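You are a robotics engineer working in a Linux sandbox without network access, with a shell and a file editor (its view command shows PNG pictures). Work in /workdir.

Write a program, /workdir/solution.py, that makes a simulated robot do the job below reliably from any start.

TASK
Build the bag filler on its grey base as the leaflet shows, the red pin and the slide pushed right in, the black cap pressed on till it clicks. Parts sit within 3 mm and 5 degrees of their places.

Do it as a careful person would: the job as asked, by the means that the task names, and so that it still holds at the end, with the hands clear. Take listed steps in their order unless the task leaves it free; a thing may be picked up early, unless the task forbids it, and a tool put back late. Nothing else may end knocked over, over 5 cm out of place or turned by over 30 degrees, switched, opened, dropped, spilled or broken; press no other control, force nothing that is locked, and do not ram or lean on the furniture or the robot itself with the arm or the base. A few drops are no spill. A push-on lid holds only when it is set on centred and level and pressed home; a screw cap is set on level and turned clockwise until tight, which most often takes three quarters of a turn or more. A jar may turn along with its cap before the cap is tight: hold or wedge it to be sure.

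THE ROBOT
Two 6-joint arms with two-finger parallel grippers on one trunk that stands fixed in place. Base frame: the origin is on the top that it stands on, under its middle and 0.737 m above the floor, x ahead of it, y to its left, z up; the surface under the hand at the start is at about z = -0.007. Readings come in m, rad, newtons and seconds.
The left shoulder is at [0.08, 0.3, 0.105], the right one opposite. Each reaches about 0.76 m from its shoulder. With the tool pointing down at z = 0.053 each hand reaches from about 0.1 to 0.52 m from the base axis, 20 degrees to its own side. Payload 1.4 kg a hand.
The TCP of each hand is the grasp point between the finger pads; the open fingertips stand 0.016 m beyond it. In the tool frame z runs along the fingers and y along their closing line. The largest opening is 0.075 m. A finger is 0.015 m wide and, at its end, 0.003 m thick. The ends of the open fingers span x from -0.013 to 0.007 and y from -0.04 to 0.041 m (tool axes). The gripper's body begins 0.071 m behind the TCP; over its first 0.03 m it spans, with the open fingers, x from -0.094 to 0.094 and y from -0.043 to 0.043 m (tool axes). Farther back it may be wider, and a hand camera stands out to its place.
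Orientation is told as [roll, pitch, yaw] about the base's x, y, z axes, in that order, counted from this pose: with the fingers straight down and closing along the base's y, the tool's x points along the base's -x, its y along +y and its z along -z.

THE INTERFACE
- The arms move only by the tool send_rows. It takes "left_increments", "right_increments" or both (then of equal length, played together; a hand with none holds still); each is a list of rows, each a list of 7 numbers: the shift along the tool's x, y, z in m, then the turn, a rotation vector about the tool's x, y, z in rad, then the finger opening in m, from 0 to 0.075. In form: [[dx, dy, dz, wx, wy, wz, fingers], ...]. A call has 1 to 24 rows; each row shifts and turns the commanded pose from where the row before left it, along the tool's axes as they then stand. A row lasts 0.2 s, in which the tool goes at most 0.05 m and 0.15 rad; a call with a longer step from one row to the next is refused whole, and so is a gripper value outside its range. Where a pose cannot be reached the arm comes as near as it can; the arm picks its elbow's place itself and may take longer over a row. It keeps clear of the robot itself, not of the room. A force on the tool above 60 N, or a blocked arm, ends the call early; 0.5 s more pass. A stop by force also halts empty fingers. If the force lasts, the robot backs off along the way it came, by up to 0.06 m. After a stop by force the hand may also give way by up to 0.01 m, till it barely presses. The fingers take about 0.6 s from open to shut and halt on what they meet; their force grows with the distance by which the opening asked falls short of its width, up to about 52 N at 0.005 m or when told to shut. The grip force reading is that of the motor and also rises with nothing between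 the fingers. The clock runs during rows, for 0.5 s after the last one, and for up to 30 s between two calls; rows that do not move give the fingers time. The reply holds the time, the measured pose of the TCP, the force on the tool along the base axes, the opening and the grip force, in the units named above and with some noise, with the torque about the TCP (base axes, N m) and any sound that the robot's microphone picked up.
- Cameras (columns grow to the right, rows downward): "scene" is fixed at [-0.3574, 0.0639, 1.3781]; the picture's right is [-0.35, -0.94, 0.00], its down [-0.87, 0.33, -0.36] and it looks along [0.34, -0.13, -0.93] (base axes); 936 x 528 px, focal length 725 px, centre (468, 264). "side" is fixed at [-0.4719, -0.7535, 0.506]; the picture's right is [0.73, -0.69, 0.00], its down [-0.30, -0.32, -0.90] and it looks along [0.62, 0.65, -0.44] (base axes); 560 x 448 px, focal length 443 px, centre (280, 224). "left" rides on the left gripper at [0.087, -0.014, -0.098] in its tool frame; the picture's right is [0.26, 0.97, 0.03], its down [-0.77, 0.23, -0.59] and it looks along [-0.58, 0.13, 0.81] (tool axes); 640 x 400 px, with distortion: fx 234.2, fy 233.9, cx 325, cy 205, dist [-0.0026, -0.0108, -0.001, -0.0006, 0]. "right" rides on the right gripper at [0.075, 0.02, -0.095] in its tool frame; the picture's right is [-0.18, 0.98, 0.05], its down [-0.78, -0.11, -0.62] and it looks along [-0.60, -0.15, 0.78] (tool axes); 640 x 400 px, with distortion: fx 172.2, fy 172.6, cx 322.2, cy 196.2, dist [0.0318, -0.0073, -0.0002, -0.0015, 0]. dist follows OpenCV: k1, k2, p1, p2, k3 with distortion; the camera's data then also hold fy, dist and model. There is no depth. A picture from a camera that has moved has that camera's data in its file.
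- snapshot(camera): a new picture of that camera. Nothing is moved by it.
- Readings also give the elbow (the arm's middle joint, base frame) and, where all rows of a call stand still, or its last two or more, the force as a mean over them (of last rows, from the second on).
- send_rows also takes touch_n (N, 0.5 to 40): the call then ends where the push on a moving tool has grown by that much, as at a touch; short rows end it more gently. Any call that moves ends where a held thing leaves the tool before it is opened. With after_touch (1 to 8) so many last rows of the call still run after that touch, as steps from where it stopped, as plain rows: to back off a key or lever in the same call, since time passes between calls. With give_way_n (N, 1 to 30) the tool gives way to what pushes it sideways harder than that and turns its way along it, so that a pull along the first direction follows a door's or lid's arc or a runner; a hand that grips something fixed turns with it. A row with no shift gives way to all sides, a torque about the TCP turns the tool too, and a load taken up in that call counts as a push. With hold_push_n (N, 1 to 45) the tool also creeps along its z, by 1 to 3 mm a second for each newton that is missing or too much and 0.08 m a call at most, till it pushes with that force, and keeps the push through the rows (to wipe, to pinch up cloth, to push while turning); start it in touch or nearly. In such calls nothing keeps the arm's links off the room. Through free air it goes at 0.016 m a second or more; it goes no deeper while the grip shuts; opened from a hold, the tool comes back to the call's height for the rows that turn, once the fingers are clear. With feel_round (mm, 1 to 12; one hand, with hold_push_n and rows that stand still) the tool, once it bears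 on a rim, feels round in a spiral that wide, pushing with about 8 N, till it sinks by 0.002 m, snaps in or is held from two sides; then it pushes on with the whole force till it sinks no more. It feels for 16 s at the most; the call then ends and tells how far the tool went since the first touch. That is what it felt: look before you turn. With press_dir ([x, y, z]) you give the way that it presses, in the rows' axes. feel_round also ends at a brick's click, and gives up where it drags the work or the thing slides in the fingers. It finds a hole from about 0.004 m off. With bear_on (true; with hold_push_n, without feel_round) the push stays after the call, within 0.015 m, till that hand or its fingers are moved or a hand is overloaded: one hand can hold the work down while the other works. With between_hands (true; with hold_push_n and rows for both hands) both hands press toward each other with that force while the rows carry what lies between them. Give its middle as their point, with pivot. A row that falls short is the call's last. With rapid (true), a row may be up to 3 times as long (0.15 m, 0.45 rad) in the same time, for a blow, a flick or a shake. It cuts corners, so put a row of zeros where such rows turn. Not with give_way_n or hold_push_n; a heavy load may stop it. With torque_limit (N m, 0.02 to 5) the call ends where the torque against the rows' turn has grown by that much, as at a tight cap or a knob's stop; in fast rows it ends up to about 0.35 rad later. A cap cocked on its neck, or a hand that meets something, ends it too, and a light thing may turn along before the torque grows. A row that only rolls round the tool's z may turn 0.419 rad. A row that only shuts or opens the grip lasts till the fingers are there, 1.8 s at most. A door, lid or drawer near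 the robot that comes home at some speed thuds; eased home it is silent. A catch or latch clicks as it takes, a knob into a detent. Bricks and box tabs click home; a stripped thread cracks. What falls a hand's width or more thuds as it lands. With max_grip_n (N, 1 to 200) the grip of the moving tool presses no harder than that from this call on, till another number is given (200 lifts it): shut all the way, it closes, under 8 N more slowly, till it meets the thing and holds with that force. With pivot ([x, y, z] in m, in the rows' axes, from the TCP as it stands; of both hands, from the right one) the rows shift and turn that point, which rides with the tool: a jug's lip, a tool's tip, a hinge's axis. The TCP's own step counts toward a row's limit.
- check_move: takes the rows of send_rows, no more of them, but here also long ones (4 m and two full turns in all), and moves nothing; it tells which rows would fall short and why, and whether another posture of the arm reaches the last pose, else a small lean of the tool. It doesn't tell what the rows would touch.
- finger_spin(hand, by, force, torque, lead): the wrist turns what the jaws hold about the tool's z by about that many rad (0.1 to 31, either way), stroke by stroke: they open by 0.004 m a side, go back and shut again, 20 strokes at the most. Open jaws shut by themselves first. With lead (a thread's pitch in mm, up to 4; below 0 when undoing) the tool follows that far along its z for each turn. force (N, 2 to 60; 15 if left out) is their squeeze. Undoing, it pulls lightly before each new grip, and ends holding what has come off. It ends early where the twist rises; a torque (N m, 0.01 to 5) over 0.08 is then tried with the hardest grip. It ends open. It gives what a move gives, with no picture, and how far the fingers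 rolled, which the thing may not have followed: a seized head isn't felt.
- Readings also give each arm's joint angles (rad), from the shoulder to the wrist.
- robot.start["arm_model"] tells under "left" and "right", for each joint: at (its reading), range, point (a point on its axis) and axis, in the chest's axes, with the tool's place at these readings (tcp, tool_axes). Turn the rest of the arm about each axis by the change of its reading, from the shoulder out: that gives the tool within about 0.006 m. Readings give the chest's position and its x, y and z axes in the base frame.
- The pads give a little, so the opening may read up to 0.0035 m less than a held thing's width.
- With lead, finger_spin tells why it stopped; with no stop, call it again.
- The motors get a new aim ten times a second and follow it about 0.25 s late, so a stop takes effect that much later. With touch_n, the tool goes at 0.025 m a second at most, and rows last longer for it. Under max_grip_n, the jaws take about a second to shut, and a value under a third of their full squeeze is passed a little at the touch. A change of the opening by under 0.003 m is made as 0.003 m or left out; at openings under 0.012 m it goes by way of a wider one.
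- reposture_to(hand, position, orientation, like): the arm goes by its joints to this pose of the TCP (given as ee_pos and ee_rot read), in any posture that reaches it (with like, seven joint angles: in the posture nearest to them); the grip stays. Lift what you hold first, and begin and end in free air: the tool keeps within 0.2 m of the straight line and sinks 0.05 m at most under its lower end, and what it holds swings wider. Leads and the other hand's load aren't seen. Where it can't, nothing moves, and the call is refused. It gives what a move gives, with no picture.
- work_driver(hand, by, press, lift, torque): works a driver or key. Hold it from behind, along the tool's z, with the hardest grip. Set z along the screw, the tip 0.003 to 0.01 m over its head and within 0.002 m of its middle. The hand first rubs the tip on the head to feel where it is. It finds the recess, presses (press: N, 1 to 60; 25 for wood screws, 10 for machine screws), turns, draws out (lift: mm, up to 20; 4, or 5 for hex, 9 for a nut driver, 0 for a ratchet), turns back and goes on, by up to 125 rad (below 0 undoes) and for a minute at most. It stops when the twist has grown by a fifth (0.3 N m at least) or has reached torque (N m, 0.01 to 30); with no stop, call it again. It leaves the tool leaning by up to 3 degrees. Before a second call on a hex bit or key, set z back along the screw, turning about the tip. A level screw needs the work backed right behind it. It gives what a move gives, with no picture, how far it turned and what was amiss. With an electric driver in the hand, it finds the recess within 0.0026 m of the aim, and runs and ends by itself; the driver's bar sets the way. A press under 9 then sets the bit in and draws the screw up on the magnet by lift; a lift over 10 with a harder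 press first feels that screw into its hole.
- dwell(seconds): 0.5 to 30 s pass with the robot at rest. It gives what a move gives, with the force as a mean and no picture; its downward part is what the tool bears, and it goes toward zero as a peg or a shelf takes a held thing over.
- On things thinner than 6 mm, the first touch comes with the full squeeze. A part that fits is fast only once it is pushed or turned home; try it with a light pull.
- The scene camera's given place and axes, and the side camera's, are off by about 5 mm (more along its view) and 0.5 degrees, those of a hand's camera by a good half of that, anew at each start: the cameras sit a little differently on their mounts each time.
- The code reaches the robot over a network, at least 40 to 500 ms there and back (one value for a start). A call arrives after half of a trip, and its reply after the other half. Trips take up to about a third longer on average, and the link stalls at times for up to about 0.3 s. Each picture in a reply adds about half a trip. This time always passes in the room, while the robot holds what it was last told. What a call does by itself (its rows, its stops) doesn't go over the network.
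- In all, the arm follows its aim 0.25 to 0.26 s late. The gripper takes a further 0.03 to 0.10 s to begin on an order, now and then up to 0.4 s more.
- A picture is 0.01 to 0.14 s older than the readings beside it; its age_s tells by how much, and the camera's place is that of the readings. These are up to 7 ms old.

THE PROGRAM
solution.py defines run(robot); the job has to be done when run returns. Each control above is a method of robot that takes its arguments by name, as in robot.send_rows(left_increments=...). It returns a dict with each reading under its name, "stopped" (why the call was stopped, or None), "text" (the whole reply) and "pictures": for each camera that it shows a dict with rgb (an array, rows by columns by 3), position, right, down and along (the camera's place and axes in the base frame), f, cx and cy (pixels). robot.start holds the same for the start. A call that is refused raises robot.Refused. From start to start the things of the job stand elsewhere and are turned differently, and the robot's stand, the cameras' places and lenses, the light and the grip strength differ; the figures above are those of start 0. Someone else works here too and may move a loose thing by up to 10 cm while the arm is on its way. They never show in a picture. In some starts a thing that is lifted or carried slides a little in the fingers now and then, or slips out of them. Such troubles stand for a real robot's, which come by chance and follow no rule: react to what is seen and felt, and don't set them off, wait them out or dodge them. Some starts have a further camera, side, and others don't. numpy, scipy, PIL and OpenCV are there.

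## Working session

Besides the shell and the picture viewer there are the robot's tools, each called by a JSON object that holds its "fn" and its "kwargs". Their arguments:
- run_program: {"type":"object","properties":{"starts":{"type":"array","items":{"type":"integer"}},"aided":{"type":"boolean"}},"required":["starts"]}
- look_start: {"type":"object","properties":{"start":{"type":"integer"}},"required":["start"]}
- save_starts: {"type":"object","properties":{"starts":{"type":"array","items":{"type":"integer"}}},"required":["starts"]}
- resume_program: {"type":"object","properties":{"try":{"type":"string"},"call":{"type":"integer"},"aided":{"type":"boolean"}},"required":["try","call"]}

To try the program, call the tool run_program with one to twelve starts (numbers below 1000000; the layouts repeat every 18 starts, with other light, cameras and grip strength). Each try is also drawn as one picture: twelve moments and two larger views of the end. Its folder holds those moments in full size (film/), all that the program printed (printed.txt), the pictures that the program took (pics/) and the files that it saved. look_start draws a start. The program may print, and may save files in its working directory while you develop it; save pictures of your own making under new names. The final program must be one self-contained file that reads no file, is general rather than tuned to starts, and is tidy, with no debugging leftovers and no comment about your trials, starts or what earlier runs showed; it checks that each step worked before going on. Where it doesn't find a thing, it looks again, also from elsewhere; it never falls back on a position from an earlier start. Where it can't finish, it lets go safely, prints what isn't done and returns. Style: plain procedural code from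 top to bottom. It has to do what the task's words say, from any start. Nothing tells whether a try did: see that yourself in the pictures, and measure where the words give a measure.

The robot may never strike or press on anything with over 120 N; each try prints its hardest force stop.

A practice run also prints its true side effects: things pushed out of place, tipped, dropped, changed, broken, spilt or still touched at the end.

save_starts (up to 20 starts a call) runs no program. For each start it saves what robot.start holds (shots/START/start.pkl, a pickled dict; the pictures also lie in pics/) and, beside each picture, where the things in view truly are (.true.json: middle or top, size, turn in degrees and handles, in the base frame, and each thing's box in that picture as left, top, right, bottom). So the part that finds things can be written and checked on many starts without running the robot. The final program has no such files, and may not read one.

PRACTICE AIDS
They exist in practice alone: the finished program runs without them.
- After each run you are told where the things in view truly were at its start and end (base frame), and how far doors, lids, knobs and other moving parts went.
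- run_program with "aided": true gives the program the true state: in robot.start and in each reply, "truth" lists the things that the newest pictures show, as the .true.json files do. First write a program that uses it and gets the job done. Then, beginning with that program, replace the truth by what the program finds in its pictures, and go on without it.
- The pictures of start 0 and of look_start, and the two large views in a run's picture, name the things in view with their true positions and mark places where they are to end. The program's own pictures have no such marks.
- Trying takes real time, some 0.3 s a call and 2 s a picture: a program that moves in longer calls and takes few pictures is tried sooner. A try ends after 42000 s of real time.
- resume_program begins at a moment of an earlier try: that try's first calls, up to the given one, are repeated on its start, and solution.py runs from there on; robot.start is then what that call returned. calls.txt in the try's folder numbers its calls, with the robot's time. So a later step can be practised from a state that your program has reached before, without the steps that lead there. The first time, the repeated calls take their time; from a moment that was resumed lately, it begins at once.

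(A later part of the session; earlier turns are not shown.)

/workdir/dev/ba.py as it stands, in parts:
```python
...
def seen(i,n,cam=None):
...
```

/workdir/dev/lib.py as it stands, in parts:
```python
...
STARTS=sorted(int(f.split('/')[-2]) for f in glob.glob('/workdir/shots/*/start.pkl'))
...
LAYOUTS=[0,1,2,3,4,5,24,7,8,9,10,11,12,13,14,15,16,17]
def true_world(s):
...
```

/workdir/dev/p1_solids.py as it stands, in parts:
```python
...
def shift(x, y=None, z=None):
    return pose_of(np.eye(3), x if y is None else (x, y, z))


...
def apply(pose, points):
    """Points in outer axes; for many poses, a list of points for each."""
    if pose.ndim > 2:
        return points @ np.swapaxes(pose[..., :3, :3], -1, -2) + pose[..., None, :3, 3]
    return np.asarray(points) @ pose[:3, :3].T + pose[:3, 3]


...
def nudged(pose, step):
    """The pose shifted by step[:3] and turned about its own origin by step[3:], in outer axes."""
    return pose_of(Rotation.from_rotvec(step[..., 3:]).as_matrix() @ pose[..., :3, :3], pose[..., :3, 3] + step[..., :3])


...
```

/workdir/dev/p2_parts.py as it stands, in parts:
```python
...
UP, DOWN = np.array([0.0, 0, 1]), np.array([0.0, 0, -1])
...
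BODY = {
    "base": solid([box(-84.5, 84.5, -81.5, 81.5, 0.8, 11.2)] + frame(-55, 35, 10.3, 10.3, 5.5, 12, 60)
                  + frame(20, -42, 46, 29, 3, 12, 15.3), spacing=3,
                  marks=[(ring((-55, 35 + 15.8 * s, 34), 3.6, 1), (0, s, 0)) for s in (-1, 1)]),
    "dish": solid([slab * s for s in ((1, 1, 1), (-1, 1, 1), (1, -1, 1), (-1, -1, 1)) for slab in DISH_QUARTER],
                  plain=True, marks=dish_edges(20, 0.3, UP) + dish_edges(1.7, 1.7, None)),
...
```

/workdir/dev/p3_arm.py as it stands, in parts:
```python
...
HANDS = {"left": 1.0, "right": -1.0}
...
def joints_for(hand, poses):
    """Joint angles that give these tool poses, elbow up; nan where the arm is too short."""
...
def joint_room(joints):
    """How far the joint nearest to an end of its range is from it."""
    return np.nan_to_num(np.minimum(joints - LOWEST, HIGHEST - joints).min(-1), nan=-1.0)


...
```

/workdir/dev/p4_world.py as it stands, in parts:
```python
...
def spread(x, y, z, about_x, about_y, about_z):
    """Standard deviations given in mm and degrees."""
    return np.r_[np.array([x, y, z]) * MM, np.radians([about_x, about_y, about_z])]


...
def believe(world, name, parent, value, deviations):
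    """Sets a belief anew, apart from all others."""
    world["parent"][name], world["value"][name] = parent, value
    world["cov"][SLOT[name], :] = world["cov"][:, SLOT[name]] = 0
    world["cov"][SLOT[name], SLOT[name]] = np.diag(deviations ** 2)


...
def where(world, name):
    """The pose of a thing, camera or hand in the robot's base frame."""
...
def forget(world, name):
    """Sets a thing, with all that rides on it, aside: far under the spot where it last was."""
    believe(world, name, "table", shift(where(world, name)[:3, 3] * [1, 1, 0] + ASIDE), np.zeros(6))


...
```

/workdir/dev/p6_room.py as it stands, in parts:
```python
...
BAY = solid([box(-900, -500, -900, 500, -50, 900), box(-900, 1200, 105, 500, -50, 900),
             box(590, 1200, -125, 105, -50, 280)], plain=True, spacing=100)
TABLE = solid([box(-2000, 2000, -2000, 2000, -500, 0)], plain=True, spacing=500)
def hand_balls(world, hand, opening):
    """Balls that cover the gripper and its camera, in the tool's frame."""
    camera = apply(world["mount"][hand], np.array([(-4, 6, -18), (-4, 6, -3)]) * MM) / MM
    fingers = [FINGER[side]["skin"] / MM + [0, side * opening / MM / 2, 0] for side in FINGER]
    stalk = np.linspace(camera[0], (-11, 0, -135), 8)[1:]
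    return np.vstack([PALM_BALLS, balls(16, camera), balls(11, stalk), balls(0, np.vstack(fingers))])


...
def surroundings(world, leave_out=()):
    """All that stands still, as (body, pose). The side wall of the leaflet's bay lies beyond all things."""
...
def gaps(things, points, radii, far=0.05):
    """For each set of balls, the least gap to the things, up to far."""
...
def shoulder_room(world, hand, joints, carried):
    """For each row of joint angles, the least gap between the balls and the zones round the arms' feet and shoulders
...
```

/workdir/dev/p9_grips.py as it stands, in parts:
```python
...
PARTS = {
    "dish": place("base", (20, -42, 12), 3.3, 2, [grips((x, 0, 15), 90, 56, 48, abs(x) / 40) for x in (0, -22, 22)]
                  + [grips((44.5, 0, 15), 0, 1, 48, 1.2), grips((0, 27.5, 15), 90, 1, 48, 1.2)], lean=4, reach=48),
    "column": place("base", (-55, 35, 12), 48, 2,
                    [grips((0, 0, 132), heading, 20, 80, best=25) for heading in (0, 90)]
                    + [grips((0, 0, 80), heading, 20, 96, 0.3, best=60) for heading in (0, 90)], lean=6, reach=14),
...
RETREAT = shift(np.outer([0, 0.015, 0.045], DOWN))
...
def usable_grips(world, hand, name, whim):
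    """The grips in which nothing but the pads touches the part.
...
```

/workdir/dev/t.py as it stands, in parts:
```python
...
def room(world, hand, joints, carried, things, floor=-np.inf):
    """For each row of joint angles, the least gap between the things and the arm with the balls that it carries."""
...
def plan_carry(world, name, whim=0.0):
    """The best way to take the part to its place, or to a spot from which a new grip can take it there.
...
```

View /workdir/v/a.png

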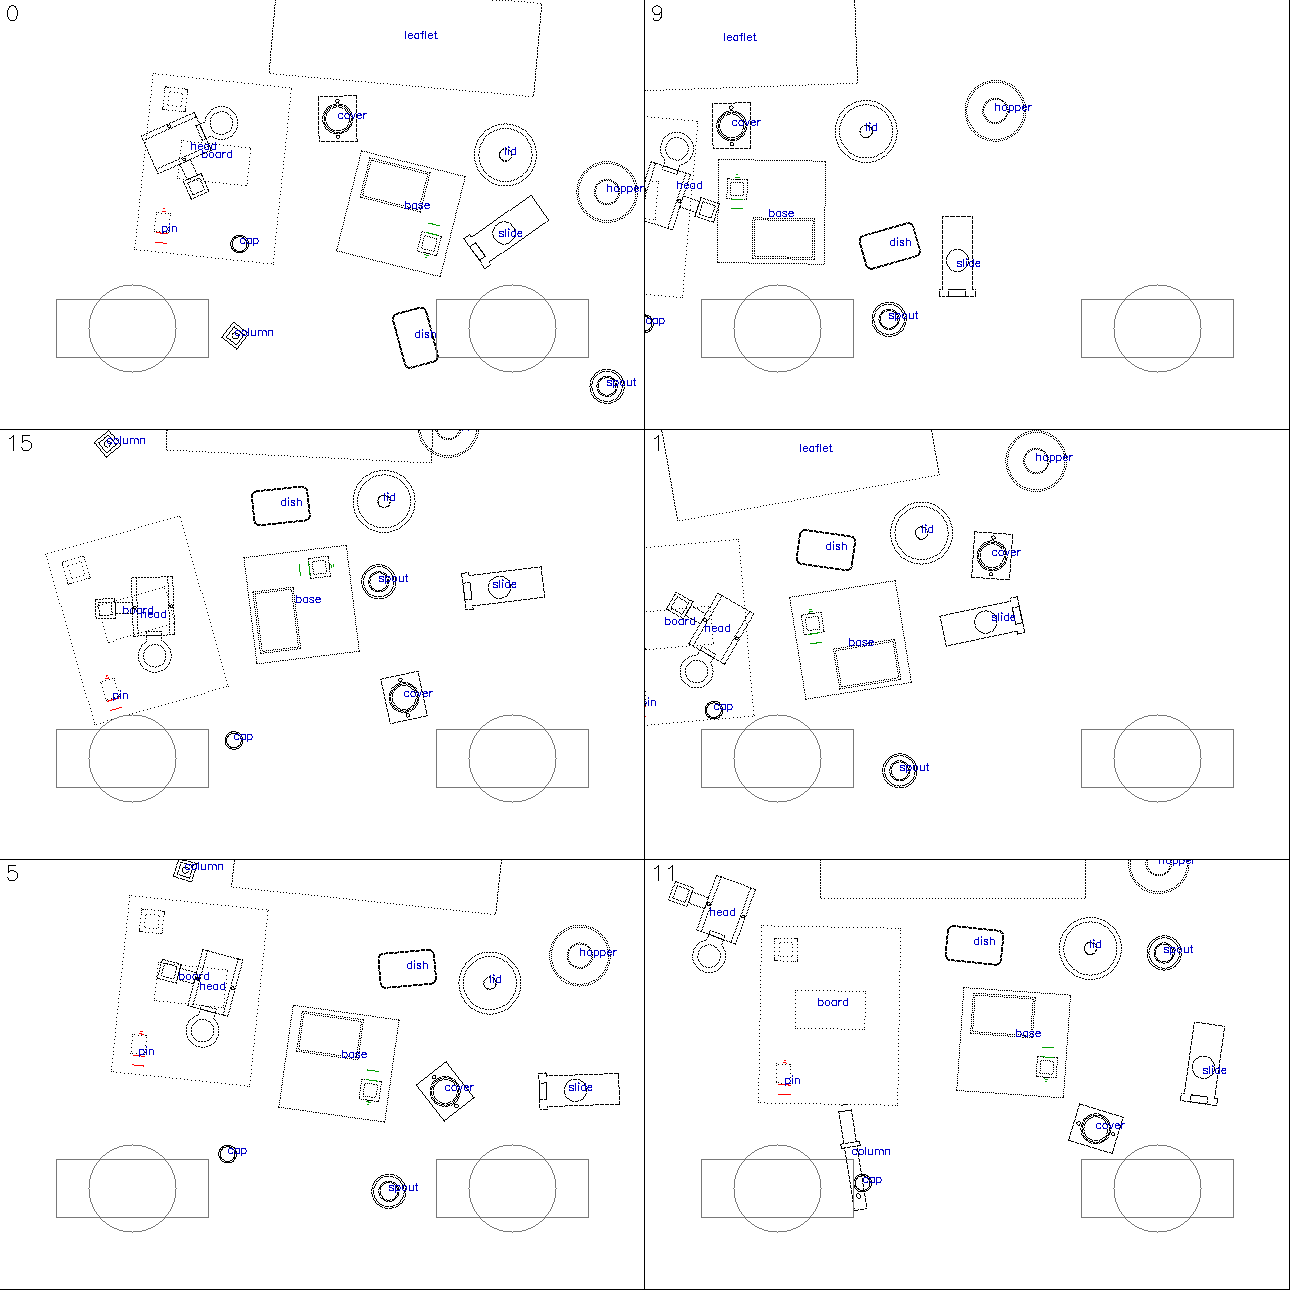

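```bash
cd /workdir/dev; export OMP_NUM_THREADS=1 OPENBLAS_NUM_THREADS=1; cat > t_pin.py <<'E'
from lib import *
def one(a):
    s,gone=a; w=true_world(s)
    for n in ('dish','column'): believe(w,n,PARTS[n]['parent'],PARTS[n]['pose'],spread(1,1,1,1,1,1)); w['built'].append(n)
    if gone: forget(w,gone)
    t0=time.time(); p=plan_carry(w,'pin'); T=where(w,'pin')@p['twist']@p['grip']['pose']
    g=room(w,p['hand'],joints_for(p['hand'],T@RETREAT),hand_balls(w,p['hand'],p['grip']['opening']),surroundings(w,['pin'])) if np.isfinite(p['cost']) else np.zeros(1)
    return f"{s} {gone} {p['cost']:.1f} ends {np.round(p['ends'],1)} {p['hand']} spots {len(p['spots'])} tilt {np.degrees(np.arcsin(p['grip']['pose'][2,2])):.0f} z {T[:3,2]} room {g*1e3} {time.time()-t0:.0f}s"
from multiprocessing import Pool
with Pool(2) as p:
    for l in p.imap(one,[(s,g) for L,x in ((9,'head'),(15,'head'),(0,'slide')) for s in STARTS if s%18==L for g in (None,x)]): print(l,flush=True)
E
python3 t_pin.py
```

```text
9 None inf ends [0.4 5.2] left spots 0 tilt -72 z [-0.95  0.08 -0.31] room [0.] 8s
9 head 3.5 ends [0.4 3.1] left spots 0 tilt 24 z [ 0.42  0.12 -0.9 ] room [ 5.81 13.59 36.89] 4s
117 None inf ends [0.4 5.2] left spots 0 tilt -72 z [-0.95  0.08 -0.31] room [0.] 8s
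117 head 3.2 ends [0.4 2.8] left spots 0 tilt 24 z [ 0.42  0.12 -0.9 ] room [ 5.81 13.59 36.89] 4s
15 None inf ends [inf 1.3] left spots 0 tilt -72 z [-0.91 -0.26 -0.31] room [0.] 4s
15 head 8.0 ends [1.7 1.3] left spots 1 tilt -8 z [-0.27  0.44 -0.86] room [ 2.28  6.95 22.93] 8s
105 None inf ends [inf 1.3] left spots 0 tilt -72 z [-0.91 -0.26 -0.31] room [0.] 4s
105 head 8.4 ends [1.7 1.3] left spots 1 tilt -8 z [-0.27  0.44 -0.86] room [ 1.05  5.92 25.84] 7s
0 None 6.1 ends [0.4 0.6] right spots 0 tilt -8 z [-0.07  0.65 -0.76] room [ 2.52  6.45 25.55] 9s
0 slide 6.1 ends [0.4 0.6] right spots 0 tilt -8 z [-0.07  0.65 -0.76] room [ 2.52  6.45 25.55] 9s
18 None 6.1 ends [0.4 0.5] right spots 0 tilt -8 z [-0.07  0.65 -0.76] room [ 2.52  6.45 25.55] 9s
18 slide 6.1 ends [0.4 0.5] right spots 0 tilt -8 z [-0.07  0.65 -0.76] room [ 2.52  6.45 25.55] 9s
36 None 6.1 ends [0.3 0.5] right spots 0 tilt -8 z [-0.07  0.65 -0.76] room [ 2.52  6.45 25.55] 9s
36 slide 6.1 ends [0.3 0.5] right spots 0 tilt -8 z [-0.07  0.65 -0.76] room [ 2.52  6.45 25.55] 9s
108 None 6.5 ends [0.3 0.5] left spots 1 tilt 8 z [ 0.16  0.16 -0.98] room [ 4.06  9.78 23.23] 9s
108 slide 6.5 ends [0.3 0.5] left spots 1 tilt 8 z [ 0.16  0.16 -0.98] room [ 4.06  9.78 23.23] 9s
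```

```bash
cd /workdir/dev; export OMP_NUM_THREADS=1 OPENBLAS_NUM_THREADS=1; cat > t.py <<'E'
from lib import *
w=true_world(15); n='pin'; print(where(w,n)[:3,3],where(w,'board')[:3,3])
names={id(b):k for k,b in {**BODY,'table':TABLE,'bay':BAY}.items()}
for h in HANDS:
    holds=[g for g in usable_grips(w,h,n,0) if g['opening']<.035]; things=surroundings(w,[n]); res=[]
    for g in holds:
        T=where(w,n)@PARTS[n]['turns']@g['pose']; St=np.concatenate([T@RETREAT[:,None],[shift(UP*.05)@T]]); J=joints_for(h,St); sl=joint_room(J); car=hand_balls(w,h,g['opening'])
        for k in np.flatnonzero(sl[0]>0.02):
            j=np.nan_to_num(J[:,k]); sh=shoulder_room(w,h,j,car); e=apply(St[:,k],car[:,:3])
            if sh.min()<-.003: continue
            why={names.get(id(t[0]),'stand'):round(gaps([t],e,car[:,3]).min()*1e3) for t in things if gaps([t],e,car[:,3]).min()<.01}
            res.append((min([v for kk,v in why.items() if kk!='head']+[sh.min()*1e3+2]),round(float(np.degrees(np.arcsin(g['pose'][2,2])))),int(np.sign(g['pose'][2,0])),k,T[k,:3,2],(sh*1e3).round(),sl[:,k],why))
    print(h,len(res)); seen=set()
    for r in sorted(res,key=lambda r:-r[0]):
        if (r[1],r[2]) in seen or len(seen)>13: continue
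        seen.add((r[1],r[2])); print('%.1f'%r[0],*r[1:])
E
python3 t.py
```

```text
[0.14 0.33 0.02] [ 0.28  0.29 -0.01]
left 339
2.0 -24 -1 2 [-0.48  0.19 -0.86] [ 7. 13. 31. 17.] [0.35 0.28 0.16 0.12] {'head': -6, 'board': 2, 'table': 10}
2.0 0 -1 4 [-0.18  0.62 -0.77] [ 1. 12. 17. 12.] [0.33 0.26 0.13 0.09] {'head': -4, 'board': 2}
2.0 -8 -1 3 [-0.27  0.44 -0.86] [ 4. 12. 23. 11.] [0.36 0.29 0.16 0.13] {'head': -9, 'board': 2}
1.5 -16 -1 2 [-0.36  0.24 -0.9 ] [-1.  6. 22. 11.] [0.37 0.31 0.18 0.14] {'head': -7, 'board': 2}
0.0 -32 1 6 [-0.71  0.56 -0.42] [ 7. 16. 36.  1.] [ 0.04 -0.02 -0.12 -0.18] {'head': -8, 'board': 0, 'table': 8}
-0.7 -32 -1 33 [-0.39 -0.55 -0.73] [-3.  9. 21.  3.] [0.25 0.19 0.07 0.03] {'head': 4, 'board': 0}
-6.0 -40 -1 34 [-0.55 -0.43 -0.72] [ 0.  6. 17.  0.] [0.23 0.17 0.05 0.02] {'head': -12, 'board': -6, 'table': 5}
-17.0 -24 1 8 [-0.64  0.75 -0.16] [ 8. 18. 42. -1.] [ 0.02 -0.03 -0.13 -0.16] {'base': 9, 'head': -17, 'board': -17, 'table': -9}
-21.0 -48 -1 31 [-0.57 -0.7  -0.43] [34. 42. 55. 16.] [ 0.05 -0.   -0.11 -0.12] {'head': -7, 'board': -21, 'table': -20}
-23.0 -56 -1 0 [-0.8  -0.23 -0.56] [16. 20. 28. 10.] [ 0.15  0.09 -0.02 -0.03] {'head': -28, 'board': -23, 'table': -18}
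-32.0 -64 -1 0 [-0.86 -0.25 -0.44] [20. 24. 31. 13.] [ 0.08  0.02 -0.09 -0.09] {'head': -28, 'board': -28, 'table': -32}
-47.0 -72 -1 0 [-0.91 -0.26 -0.31] [22. 26. 31. 13.] [ 0.02 -0.03 -0.14 -0.12] {'head': -28, 'board': -26, 'table': -47}
right 111
1.0 0 -1 6 [-0.24  0.83 -0.5 ] [-0.  9. 25.  6.] [0.81 0.82 0.84 0.81] {'head': -16, 'board': 1, 'table': 9}
-9.0 -24 1 7 [-0.63  0.71 -0.31] [ 8. 20. 44.  6.] [0.13 0.1  0.04 0.13] {'head': -19, 'board': -9, 'table': 5}
-9.0 -8 -1 6 [-0.37  0.79 -0.5 ] [ 8. 20. 33.  9.] [0.86 0.85 0.82 0.86] {'head': -18, 'board': -9, 'table': 6}
-17.0 -16 -1 6 [-0.49  0.72 -0.48] [18. 31. 39.  9.] [0.72 0.7  0.68 0.72] {'head': -25, 'board': -17, 'table': 5}
-23.0 -40 1 9 [-0.83  0.56 -0.  ] [29. 42. 65. 10.] [0.16 0.13 0.08 0.16] {'head': -21, 'board': -21, 'table': -23}
-23.0 -32 1 9 [-0.74  0.67 -0.  ] [24. 36. 61.  9.] [0.32 0.3  0.24 0.32] {'base': 9, 'head': -15, 'board': -20, 'table': -23}
-24.0 -24 -1 8 [-0.64  0.75 -0.16] [28. 37. 54.  9.] [0.44 0.42 0.37 0.44] {'head': -39, 'board': -24, 'table': -15}
-29.0 -32 -1 8 [-0.74  0.66 -0.15] [28. 39. 58. 10.] [0.3  0.28 0.24 0.3 ] {'head': -39, 'board': -29, 'table': -18}
```

```bash
cd /workdir/dev; export OMP_NUM_THREADS=1 OPENBLAS_NUM_THREADS=1; cat harness.py m6.py; cat > t.py <<'E'
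from lib import *
def one(a):
    s,k=a; w=true_world(s); d=np.random.default_rng(k*100+s); b=w['value']['base'].copy()
    for _ in range(200):
        a=d.uniform(0,6.28); r=d.uniform(.04,.1); w['value']['base']=nudged(b,np.r_[r*np.cos(a),r*np.sin(a),0,0,0,d.uniform(-.2,.2)])
        if gaps(surroundings(w,['base'])[:-1],apply(where(w,'base'),BODY['base']['points'])[None],0.)[0]>.003: break
    else: return f'{s} no place'
    for n in ('dish','column'): believe(w,n,PARTS[n]['parent'],PARTS[n]['pose'],spread(1,1,1,1,1,1)); w['built'].append(n)
    p=plan_carry(w,'pin'); t=f"{s} {where(w,'base')[:2,3]} {p['cost']:.1f} {np.round(p['ends'],1)}"
    if p['cost']>7: forget(w,'head'); p=plan_carry(w,'pin'); t+=f" -> {p['cost']:.1f} {np.round(p['ends'],1)}"
    return t
from multiprocessing import Pool
with Pool(2) as p:
    for l in p.imap(one,[(s,k) for s in LAYOUTS for k in (0,1)]): print(l,flush=True)
E
python3 t.py
```

```text
# ======================================================== DEV HARNESS
import pickle as _pk, time as _time, base64 as _b64, zlib as _zl, sys as _sys
np.set_printoptions(linewidth=220, formatter={'float': lambda x: f'{x:.1f}'})
U = np.array([1e3] * 3 + [57.3] * 3)
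TRUE={'base':'filler base','dish':'spill dish','column':'filler column','pin':'red locking pin','head':'filler head','cap':'column cap','spout':'bag spout','slide':'portion slide','cover':'slide cover','hopper':'cracker hopper','lid':'hopper lid','board':'filler parts board','leaflet':'filler leaflet'}
DEV = {"calls": 0, "log": [], "fits": [], "pics": 0, "truth": {}, "file": None, "t0": _time.time()}
def log(*a):
    if DEV["file"] is None: DEV["file"] = open("log.txt", "w")
    print(f'[{DEV["calls"]}]', *a, file=DEV["file"], flush=True)
class Logged:
    def __init__(s, robot): s.robot, s.start, s.Refused = robot, robot.start, robot.Refused
    def __getattr__(s, name):
        def call(**kw):
            r = getattr(s.robot, name)(**kw); DEV["calls"] += 1
            if name == "snapshot": DEV["pics"] += 1
            if r.get("truth"):
                ts = r["truth"]["things"] if isinstance(r["truth"], dict) else r["truth"]
                if name == "snapshot": DEV["truth"] = {n: t for t in ts for n, k in TRUE.items() if k == t["name"]}
            extra = [l for l in r["text"].split("\n") if l.strip() and "joints allow" not in l and not l.startswith(("left_", "right_", "clock", "chest", "stops so far"))] if name != "snapshot" else []
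            if extra and not DEV.get("quiet"): log("   ", name, {k: v for k, v in kw.items() if "increments" not in k}, " | ".join(extra)[:400])
            DEV["log"].append((DEV["calls"], name, kw, {k: v for k, v in r.items() if k != "pictures"}))
            return r
        return call
def bare(world): return {k: v for k, v in world.items() if k != "robot"}
def checkpoint(world, label):
    _pk.dump(bare(world), open(f'cp_{DEV["calls"]:04d}_{label}.pkl', "wb")); log("== checkpoint", label, f'{_time.time() - DEV["t0"]:.0f}s')
def restored(robot):
    world = _pk.loads(_zl.decompress(_b64.b64decode(RESUME[1]))); world["robot"] = robot; DEV["calls"] = RESUME[0]
    robot.start = {**robot.start, "pictures": {h: robot.robot.snapshot(camera=h)["pictures"][h] for h in HANDS}}; DEV["calls"] += 2; return world
def true_pose(n, t):
    R = turn(2, np.radians(t['yaw']))
    if n == 'pin': R = R @ turn(0, -np.pi / 2)
    return shift(t['centre']) @ R @ shift(-BODY[n]['middle'])
def off_truth(world, n):
    t = DEV["truth"].get(n)
    if t is None or not known(world, n): return ""
    p = where(world, n); yaw = np.degrees(np.arctan2(p[1, 0], p[0, 0]))
    return f'err {(apply(p, BODY[n]["middle"]) - t["centre"]) * 1e3} yaw {(yaw - t["yaw"] + 45) % 90 - 45:.1f} tilt {np.degrees(np.arccos(np.clip(p[2, 2], -1, 1))):.1f}/{t["tilt"]}'
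_see, _fit = see, fit
def see(world, camera):
    view = _see(world, camera); view["id"] = DEV["calls"]
    if not DEV.get("nopics"):
        _pk.dump({**view, "rgb": view["rgb"].astype("u1"), "tone": None}, open(f'view_{view["id"]:04d}.pkl', "wb"))
    return view
_rec = recognise
def small(w): return {k: (dict(w[k]) if isinstance(w[k], dict) else w[k].astype("f4") if k == "cov" else w[k]) for k in ("value", "parent", "read", "opening", "mount", "cov")}
def fit(world, view, shapes):
    match, fitted = _fit(world, view, shapes); DEV.setdefault("m", []).append(match); return match, fitted
def recognise(world, views, names, others=(), **kw):
    before = small(world); was = where(world, names[0]); DEV["m"] = []; ok = _rec(world, views, names, others, **kw)
    if not DEV.get("mute"):
        with open("fits.pkl", "ab") as f:
            for v in views: _pk.dump((v.get("id"), names, max(DEV["m"]), before, {k: v for k, v in small(world).items() if k != "cov"}, DEV["truth"]), f)
        ms = " ".join("/".join(f"{m * 100:.0f}" for m in DEV["m"][i:i + len(views)]) for i in range(0, len(DEV["m"]), len(views)))
        if not (DEV.get("brief") and ok and names[0] == "base"): log(" see", ",".join(v["camera"][0] + str(v.get("id")) for v in views), names[0] + "+" * (len(names) - 1), ms, "moved" if ok else "NOT SEEN", between(was, where(world, names[0])) * U, off_truth(world, names[0]))
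    return ok
def finish():
    _pk.dump(DEV["log"], open("log.pkl", "wb")); log("end", f'{_time.time() - DEV["t0"]:.0f}s', DEV["pics"], "pics")
def from_truth(world):
    ts = world["robot"].start["truth"]; ts = ts["things"] if isinstance(ts, dict) else ts
    T = {n: t for t in ts for n, k in TRUE.items() if k == t["name"]}; T = {**KNOWN, **T}
    z = T["base"]["foot_top_z"][0]; d = spread(5, 5, .3, .2, .2, 2)
    for n, t in T.items():
        p = shift(0, 0, -z) @ true_pose(n, t)
        if n in ("board", "leaflet") or abs(p[2, 3]) < 0.002: p[2, 3] = 0
        believe(world, n, "table", nudged(p, world["dice"].normal(0, 1, 6) * spread(3, 3, 0, 0, 0, 1)), d)
def state(w,h,label,ref=None):
    r=w['reply']; log(label,'pos',between(ref,w['read'][h])*U if ref is not None else '', 'lead',np.degrees(lead(w,h)),'F',np.array(r.get(h+'_mean force',r[h+'_wrist_force'])))
def off_goal(w,n):
    g=goal_of(w,n); b=where(w,'base')[:3,:3]; d=between(g,where(w,n)); return np.r_[d[:3]@b,d[3:]@b]*U
def calibrate(w):
    for h in HANDS: fit_fingers(w,{**view_of(w['robot'].start['pictures'][h]),'camera':h+' camera'},h)
    for h in HANDS: park(w,h)
    for h in HANDS:
        for side in ((0,HANDS[h],1.5),(-1,0,0.8),(0,0,1)):
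            v=look_at(w,[h],outline_of(w,'base'),[side],0.24); recognise(w,[v],['base'])
        log(h,np.degrees(w['value'][h+' error']),w['value']['table'][2,3]*1e3)
        park(w,h)
_run, _build_in, _survey, _new_world, _find, _locate, _find_hole = run, build_in, survey, new_world, find, locate, find_hole
def build_in(world, name):
    if name in world["built"]: return True
    checkpoint(world, name)
    if name == DEV.get("until"): raise SystemExit
    return _build_in(world, name)
def survey(world):
    if RESUME: return []
    r = _survey(world); log("survey", r, [np.degrees(world["value"][h + " error"]) for h in HANDS], world["value"]["table"][2, 3] * 1e3); return r
def new_world(robot):
    DEV["world"] = restored(robot) if RESUME else _new_world(robot); return DEV["world"]
def find(world, name, *a, **k):
    m = DEV.get("mute"); DEV["mute"] = 1; t = _time.time(); q = _find(world, name, *a, **k); DEV["mute"] = m
    log(" find", name, f"{q:.2f} {_time.time() - t:.0f}s", where(world, name)[:3, 3] * 1e3); return q
def locate(world, name, *a):
    r = _locate(world, name, *a)
    if not r: log(" locate FAILED", name)
    return r
def find_hole(world):
    r = _find_hole(world); log(" hole", r); return r
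def run(robot):
    try:
        _run(Logged(robot))
    except BaseException:
        import traceback; log(traceback.format_exc()); print("CRASH")
    checkpoint(DEV["world"], "end"); finish()
0 [ 0.22 -0.06] 7.3 [0.4 0.7] -> 7.5 [0.2 0.7]
0 [ 0.31 -0.13] 3.5 [0.4 0.6]
1 [0.2 0.2] 9.4 [0.3 3.8] -> 9.4 [0.3 3.8]
1 [0.21 0.19] 7.3 [0.3 2.7] -> 7.3 [0.3 2.7]
2 [0.4  0.12] 1.3 [0.1 1.1]
2 [0.34 0.13] 1.9 [0.1 1.5]
3 [0.3  0.03] 1.2 [0.1 1. ]
3 [0.32 0.1 ] 1.1 [0.1 0.9]
4 [0.36 0.28] 1.4 [0.3 0.9]
4 [0.34 0.27] 1.5 [0.3 1. ]
5 [0.25 0.02] 2.4 [0.2 0.6]
5 [ 0.19 -0.03] 2.5 [0.2 0.6]
24 [0.26 0.11] 3.0 [0.1 1.3]
24 [0.25 0.11] 3.1 [0.1 1.3]
7 [0.3  0.31] 2.3 [0.4 1.8]
7 [0.2  0.31] 2.7 [0.4 2.3]
8 [ 0.23 -0.03] 1.9 [0.  1.1]
8 [ 0.24 -0.08] 1.6 [0. 1.]
9 [0.24 0.27] inf [0.4 6.9] -> 4.0 [0.4 3.7]
9 [0.22 0.26] inf [0.4 inf] -> inf [0.4 inf]
10 [0.29 0.2 ] 4.8 [0.3 1.8]
10 [0.27 0.29] 8.1 [0.3 4.1] -> 3.6 [0.3 3.3]
11 [ 0.31 -0.  ] 3.5 [0.3 0.6]
11 [ 0.32 -0.03] 3.6 [0.3 0.5]
12 [0.29 0.07] 2.0 [0.1 0.9]
12 [0.34 0.06] 1.3 [0.1 1. ]
13 [0.43 0.03] 1.3 [0.1 0.8]
13 no place
14 [0.24 0.14] 5.1 [0.2 1.9]
14 [0.31 0.13] 1.4 [0.2 1. ]
15 [0.21 0.  ] inf [inf 0.9] -> 8.6 [1.7 0.9]
15 [0.26 0.05] inf [inf 1.5] -> 8.9 [1.7 1.3]
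16 [0.28 0.15] 2.1 [0.1 1.6]
16 [0.3  0.07] 1.3 [0.1 1. ]
17 [0.28 0.27] 4.1 [0.2 3.6]
17 [0.27 0.29] 3.5 [0.2 3.3]
```

```bash
cd /workdir/dev; cat p10_find.py; grep -v " see " ../runs/021_start0/log.txt | sed -n 1,30p | cut -c1-160; grep " see .* dish" ../runs/021_start0/log.txt | head -8 | cut -c1-170
```

```text
# ---------------------------------------------------------------- finding things anywhere on the table
# A colour is a range of three logarithms, taken against the table: brightness, red over green and blue over green.

GREY = [(-0.15, 0.12), (-0.12, 0.25)]
PATCHES = {
    "leaflet": ((0, -22, 132), 160, [(-9, 9)] + GREY),
    "hopper": ((0, 0, 60), 35, [(-0.9, 9), (0.45, 9), (-9, -0.3)]),
    "lid": ((0, 0, 8), 42, [(0.3, 9)] + GREY),
    "board": ((0, 0, 8), 135, [(-0.7, 9), (0.1, 0.4), (-0.8, -0.2)]),
    "base": ((0, 0, 11), 70, [(-1.3, 0.1), (-0.15, 0), (0.13, 0.3)]),
    "spout": ((0, 0, 40), 22, [(-0.9, 9), (-0.05, 0.45), (-9, -0.7)]),
    "slide": ((0, 5, 15), 35, [(0.25, 9)] + GREY),
    "head": ((70, 0, 35), 35, [(-2, 9), (-9, -0.45), (-0.2, 0.4)]),
    "pin": ((0, 0, 7.5), 7, [(-0.9, 9), (0.6, 9), (-0.4, 0.6)]),
    "cap": ((0, 0, 8), 11, [(-9, -0.55)] + GREY),
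    "dish": ((0, 0, 10), 40, [(-0.7, 9)] + GREY),
    "cover": ((0, 0, 8), 28, [(-9, 9)] + GREY),
    "column": ((0, 0, 104), 13, [(-9, -0.45)] + GREY),
}
SURE = {"leaflet": 0.27, "board": 0.3, "pin": 0.3, "column": 0.4, "head": 0.42, "spout": 0.42}
CRADLED = shift(-0.0705, -0.126, 0.024) @ turn(0, -np.pi / 2)
CELL = 0.005
TOP = np.stack(np.meshgrid(np.arange(-27, 135) * CELL, np.arange(-141, 177) * CELL, 0, indexing="ij"), -1)[:, :, 0]


def prepared(world, view):
    """The view with its camera's pose, what may block it, its colours and its edges.

    None where it shows too little of the table, or where it is not yet known well which way the camera looked."""
    then = {**world, "read": view["read"]}
    view = {**view, "eye": where(then, view["camera"]), "things": blockers(then, view)}
    table = apply(where(world, "table"), TOP[27:125:3, 60:300 if known(world, "leaflet") else 225:3].reshape(-1, 3))
    pixels = project(view, apply(inv(view["eye"]), table))
    seen = in_picture(view, pixels) & unhidden(view["eye"][:3, 3], table, view["things"] + surroundings(world)[-2:-1])
    swivel = influence(then, view["camera"])[3:]
    if seen.sum() < 10 or np.trace(swivel @ world["cov"] @ swivel.T) > np.radians(2) ** 2:
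        return None
    logs = np.log(view["tone"] / np.median(sample(view["tone"], pixels[None, seen])[0], 0)) * 2
    colours = np.dstack([logs.max(2), logs[..., 0] - logs[..., 1], logs[..., 2] - logs[..., 1]])
    directions = edge_directions(view["tone"], 0.4)
    length = np.linalg.norm(directions, axis=2, keepdims=True)
    strong = blurred(np.dstack([directions, length]) * length ** 2, 1.2)
    return {**view, "colours": colours, "directions": directions, "strong": strong}


def usable(world, views):
    return [view for view in (prepared(world, view) for view in views) if view]


def clarity(view, points):
    """The pixels of the points, and how clearly the view shows them, from 0 to 1."""
    eye = view["eye"][:3, 3]
    pixels = project(view, apply(inv(view["eye"]), points))
    seen = in_picture(view, pixels)
    seen[seen] = unhidden(eye, points[seen], view["things"])
    return pixels, seen * np.minimum(view["f"][0] * 2 * MM / np.linalg.norm(points - eye, axis=1), 1) ** 2


def likeness(view, name, pixels):
    """How much the pixels have the colour of the thing's patch, from 0 to 1."""
    colours, (low, high) = sample(view["colours"], pixels), np.array(PATCHES[name][2]).T
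    return np.exp(-(((colours - np.clip(colours, low, high)) / [0.17, 0.09, 0.09]) ** 2).sum(-1))


def likely_tiles(world, name, views, height, width):
    """Middles of squares at this height where the views show the thing's colour and bent edges, the best first."""
    points = apply(where(world, "table"), TOP.reshape(-1, 3) + UP * (height + 3 * MM))
    coarse, size, sums = points.reshape(TOP.shape)[1::3, 1::3], PATCHES[name][1] * MM / CELL, 0
    plumb = points.reshape(TOP.shape)[:, :, None] - np.linspace(0, height - 2 * MM, 3)[:, None] * UP
    open_table = gaps(surroundings(world, ["board", "base"])[:-1], plumb, 0.0, 0.01) > 6 * MM
    for view in views:
        pixels = project(view, apply(inv(view["eye"]), points)).reshape(TOP.shape[:2] + (2,))
        weights = clarity(view, coarse.reshape(-1, 3))[1].reshape(coarse.shape[:2]).repeat(3, 0).repeat(3, 1)
        weights = weights / (1 if view["camera"] != "scene camera" else 3)
        unexplained = open_table & (cv2.erode(weights, np.ones((5, 5))) > 0)
        edges = blurred(sample(view["strong"], pixels) * unexplained[..., None], 0.8 * size)
        bent = edges[..., 2] - np.linalg.norm(edges[..., :2], axis=2)
        sums = sums + np.dstack([likeness(view, name, pixels) * weights, bent * weights, weights])
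    inner, outer = (means[..., :2] / (means[..., 2:] + 0.1) for means in (blurred(sums, 0.5 * size), blurred(sums, 1.3 * size)))
    heat = ((inner[..., 0] - 0.6 * outer[..., 0]) * np.tanh(inner[..., 1] / 0.08) * open_table).ravel()
    for other, furthest in (("base", 0.75), ("board", 0.95)):
        if known(world, other):
            heat = heat * (1 - (np.linalg.norm(points - where(world, other)[:3, 3], axis=1) / furthest) ** 4).clip(0)
    points = points[np.argsort(-heat)[:(heat > max(0.01, 0.2 * heat.max())).sum()]]
    tiles = np.c_[np.round(points[:, :2] / width) * width, points[:, 2] - 3 * MM]
    return tiles[np.sort(np.unique(tiles.round(3), axis=0, return_index=True)[1])]


def best_views(views, point, radius):
    """The clearest view of the scene camera and the clearest of the hands' for a thing there, each with its weight."""
    around = point + 0.012 * UP + np.vstack([np.zeros(3), about_z(6)[:, :3, 0] * 0.7 * radius])
    rated = sorted([(clarity(view, around)[1].mean(), view) for view in views], key=lambda pair: -pair[0])
    scene, hands = ([pair for pair in rated if (pair[1]["camera"] == "scene camera") == kind] for kind in (True, False))
    return [pair for pair in scene[:1] + hands[:2] if pair[0] > max(0.1, 0.4 * rated[0][0])]


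def rough_poses(world, name, rated, rest, spot, step):
    """Poses near the spot in which the thing's edges run most like those in the views, each with its score."""
    body, patch = BODY[name], np.array(PATCHES[name][0]) * MM
    moves = np.stack(np.meshgrid(*[np.arange(-8, 9) * step] * 2, 0), -1).reshape(-1, 3)
    moves[:, 2] = top_under(world, spot + moves) * (name in PARTS)
    alike = symmetry(name) if abs(rest[2, 2]) > 0.99 else 1
    headings = np.arange(-2, -1.1, 0.05) if name == "leaflet" else np.arange(0, 6.28 / alike, 0.3 if alike > 4 else 0.1)
    poses = shift(spot) @ turn(2, headings) @ shift(-apply(rest, patch)) @ rest
    scores = np.zeros((len(poses), len(moves)))
    for weight, view in rated:
        to_camera = inv(view["eye"]).astype(np.float32)
        blur = min(8.0, 0.55 * step * view["f"][0] / np.linalg.norm(apply(to_camera, spot)))
        directions = blurred(view["directions"], blur) * np.hypot(1, blur / 1.6)
        ray = unit(spot - view["eye"][:3, 3])
        things = [(other, pose) for other, pose in view["things"] if other["radius"] + 1.5 * body["radius"]
                  > np.linalg.norm(np.cross(ray, apply(pose, other["middle"]) - spot))] * int(body["radius"] > 0.09)
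        for i, pose in enumerate(poses):
            edges = visible_edges(view, view["eye"], body, pose, [(body, pose)] + things, 120)
            if len(edges[0]) > 11:
                moved = apply(to_camera @ pose, edges[0]) + (moves @ to_camera[:3, :3].T)[:, None]
                normals = edge_pixels(view, view["eye"], pose, *edges)[1]
                scores[i] += weight * edge_agreement(directions, project(view, moved), normals)
    best = scores.max(1) / sum(weight for weight, _ in rated)
    tops = np.flatnonzero((best >= np.roll(best, 1)) & (best >= np.roll(best, -1)) & (best > 0.8 * best.max()))
    return [(best[i], shift(moves[scores[i].argmax()]) @ poses[i]) for i in tops[np.argsort(-best[tops])][:3]]


def evidence(name, rated, pose):
    """How well the edges in the views agree with the thing's, and how well its colour does; 1 leaves little doubt."""
    body, (patch, radius, _) = BODY[name], PATCHES[name]
    inside = apply(pose, body["inside"][np.linalg.norm(body["inside"] / MM - patch, axis=1) < 1.2 * radius][:60])
    moves = np.stack(np.meshgrid(*[np.arange(-3, 4)] * 2), -1).reshape(-1, 1, 2)
    ratings = np.zeros((len(rated), 2))
    for i, (_, view) in enumerate(rated):
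        things = [thing for thing in view["things"] if thing[0] is not body]
        edges = visible_edges(view, view["eye"], body, pose, [(body, pose)] + things)
        if len(edges[0]) > 11:
            pixels, normals, _ = edge_pixels(view, view["eye"], pose, *edges)
            agreement = edge_agreement(view["directions"], pixels + moves, normals) - 1.6 / np.sqrt(len(normals))
            pixels, weights = clarity({**view, "things": things}, inside)
            colours = likeness(view, name, pixels[None] + moves[agreement.argmax()])[0]
            ratings[i] = agreement.max(), colours @ weights / (weights.sum() + 1e-6)
    edges, colour = np.average(ratings, 0, [weight for weight, _ in rated])
    colour = (colour + ratings[:, 1].max()) / 2
    return edges / (0.85 + 0.45 / len(rated)) / SURE.get(name, 0.5), min(1.0, colour + 0.4)


def try_pose(world, name, rated, pose, slack):
    """Fits the thing to the views from this pose. Gives how well it agrees with them, and the world with that fit."""
    trial, body = at_readings(world, rated[0][1]["read"]), BODY[name]
    tilt = {"head": 7, "pin": 3, "column": 1}.get(name, 0.3) + 4 * (abs(pose[2, 2]) < 0.99)
    believe(trial, name, "table", inv(where(world, "table")) @ pose, spread(300, 300, 0.5 * tilt, 0, 0, 0))
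    doubt(trial, name, spread(0, 0, 0, tilt, tilt, 3), apply(trial["value"][name], body["middle"]))
    relative = influence(trial, name) - influence(trial, rated[0][1]["camera"])
    learn(trial, (relative[:3] + np.cross(relative[3:].T, apply(pose, body["middle"])).T)[:2], np.zeros(2), [slack] * 2)
    if not recognise(trial, [view for _, view in rated], [name]):
        return 0.0, world
    return np.prod(evidence(name, rated, where(trial, name))), at_readings(trial, world["read"])


def top_under(world, points):
    """The height over the table of the board or the base under each point; 0 where there is neither."""
    heights = np.zeros(len(points))
    for name, height in (("base", 12 * MM), ("board", 8 * MM)):
        if known(world, name):
            heights[distance(BODY[name], apply(inv(where(world, name)), points) * [1, 1, 0] + 4 * MM * UP) < 0] = height
    return heights


def find(world, name, views, enough=0.4, rounds=5):
    """Searches the views for a thing whose place is not known. Gives how well it agrees with them; 0 if not found."""
    body, views = BODY[name], usable(world, views)
    patch, step = np.array(PATCHES[name][0]) * MM, np.clip(body["radius"] / 14, 2.5 * MM, 0.01)
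    batches, best, others = [], (enough, None), placed(world, ["board"]) * (name != "board") + STAND
    if name == "pin" and known(world, "board"):
        pose = where(world, "board") @ CRADLED
        rated = best_views(views, pose[:3, 3], body["radius"])
        if rated and evidence(name, rated, pose)[1] > 0.8:
            believe(world, name, "board", CRADLED, spread(2, 3, 1, 2, 1, 4))
            attach(world, name, "table")
            return 0.9
    for unusual, rest in enumerate(rest_poses(name) if views else []):
        tiles = likely_tiles(world, name, views, apply(rest, patch)[2], 16 * step)
        batches += [(i + 3.5 * bool(unusual), 0.75 if unusual else 1.0, rest, tiles[8 * i:8 * i + 8]) for i in range(rounds)]
    for order, trust, rest, tiles in sorted(batches, key=lambda batch: batch[0]):
        if order >= rounds or best[0] > (1 - 0.04 * order if trust == 1 else 0.6):
            continue
        guesses = []
        for spot in tiles:
            rated = best_views(views, spot, body["radius"])
            for score, pose in rough_poses(world, name, rated, rest, spot, step) if rated else []:
                if gaps(others, apply(pose, body["inside"][:600]), 0.0) > -step - 2 * MM:
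                    guesses.append((trust * score / SURE.get(name, 0.5) * evidence(name, rated, pose)[1], pose))
        for score, pose in sorted(guesses, key=lambda guess: -guess[0])[:4]:
            rated = best_views(views, apply(pose, patch), body["radius"])
            if rated and score > 0.2 + 0.6 * best[0]:
                quality, fitted = try_pose(world, name, rated, pose, 0.5 * step + 2 * MM)
                best = max(best, (trust * quality, fitted), key=lambda result: result[0])
    world.update(best[1] or {})
    return best[0] if best[1] else 0.0


[18]  find hopper 1.10 2s [277.4 -444.7 -6.9]
[18]  find spout 1.07 2s [-30.9 -444.1 -6.2]
[18]  find head 1.11 5s [295.6 207.0 -5.3]
[18]  find lid 1.21 3s [337.5 -288.0 -6.1]
[18]  find board 1.61 12s [322.6 172.3 -8.1]
[18]  find leaflet 2.64 3s [552.3 -130.1 -8.1]
[28]  find base 1.08 12s [246.4 -125.3 -8.3]
[28]  find slide 1.08 14s [216.4 -288.3 -8.4]
[28]  find cover 1.11 12s [398.0 -24.7 -8.3]
[28]  find dish 1.04 8s [198.5 -53.0 3.8]
[28]  find column 0.88 13s [53.2 139.9 -8.0]
[28]  find cap 1.29 4s [198.2 132.9 -0.5]
[28]  find pin 0.90 2s [202.2 258.0 17.3]
[40] survey [] [array([-0.9, 0.1, -0.4, -1.2, 2.4, 0.0]), array([-0.4, 0.0, -0.4, -0.3, 1.0, 0.1])] -7.268347784055405
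[40] == checkpoint dish 184s
[43] dish ('right', 'cost', np.float64(0.5678876536234154), 'spots', 0, array([0.0, 0.0, 23.0]), array([0.0, 0.0, -1.0]), array([0.0, 1.0, 0.0]))
[58] dish ('right', 'cost', np.float64(1.3697512807036578), 'spots', 0, array([-0.0, -0.0, 26.0]), array([0.0, 0.0, -1.0]), array([0.0, -1.0, 0.0]))
[72] dish ('right', 'cost', np.float64(1.4450653611538546), 'spots', 0, array([-0.0, -0.0, 26.0]), array([0.0, 0.0, -1.0]), array([0.0, -1.0, 0.0]))
[88] dish ('right', 'cost', np.float64(1.935667402132291), 'spots', 0, array([2.1, -0.0, 25.9]), array([-0.1, -0.0, -1.0]), array([0.0, -1.0, 0.0]))
[103] dish ('right', 'cost', np.float64(2.378387916391171), 'spots', 0, array([2.1, 0.0, 25.9]), array([0.1, 0.0, -1.0]), array([0.0, 1.0, 0.0]))
[118] dish ('right', 'cost', np.float64(2.046785369618574), 'spots', 0, array([-0.0, -0.0, 26.0]), array([0.0, 0.0, -1.0]), array([0.0, -1.0, 0.0]))
[134] dish ('right', 'cost', np.float64(2.4023195082633766), 'spots', 0, array([-2.1, 0.0, 25.9]), array([-0.1, 0.0, -1.0]), array([0.0, 1.0, 0.0]))
[150] dish ('right', 'cost', np.float64(2.674266257287999), 'spots', 0, array([-22.0, 0.0, 26.0]), array([0.0, 0.0, -1.0]), array([0.0, 1.0, 0.0]))
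[165] dish ('right', 'cost', np.float64(3.9069715810087904), 'spots', 0, array([-0.0, -0.0, 26.0]), array([0.0, 0.0, -1.0]), array([0.0, -1.0, 0.0]))
[179] == checkpoint end 447s
[179] end 447s 57 pics
[43]  see r43 dish 36 62 moved [1.3 -16.9 -3.7 0.4 0.9 -0.3] err [154.2 76.5 8.0] yaw -29.4 tilt 1.0/0
[46]  see r46 dish 57 57 moved [1.2 -2.6 -1.5 0.3 0.7 0.1] err [155.5 73.9 6.5] yaw -29.3 tilt 1.8/0
[48]  see r48 dish 53 53 moved [0.1 -0.6 0.1 -0.3 0.3 0.1] err [155.6 73.4 6.6] yaw -29.2 tilt 2.0/0
[58]  see r58 dish 64 65 moved [0.2 -0.4 -0.4 -0.0 -0.2 0.0] err [155.8 73.0 6.1] yaw -29.2 tilt 1.8/0
[61]  see r61 dish 62 62 moved [-0.3 -0.1 -0.6 0.1 0.4 0.0] err [155.6 72.9 5.6] yaw -29.2 tilt 2.2/0
[63]  see r63 dish 58 60 moved [0.3 -0.3 0.3 -0.1 -0.1 -0.0] err [155.9 72.5 5.9] yaw -29.2 tilt 2.1/0
[72]  see r72 dish 58 63 moved [-0.3 -0.2 -0.8 -0.2 -1.6 -0.0] err [155.4 72.4 5.0] yaw -29.2 tilt 0.5/0
[75]  see r75 dish 62 63 moved [0.3 -0.2 -0.4 -0.1 -0.1 0.0] err [155.6 72.2 4.6] yaw -29.2 tilt 0.4/0
```

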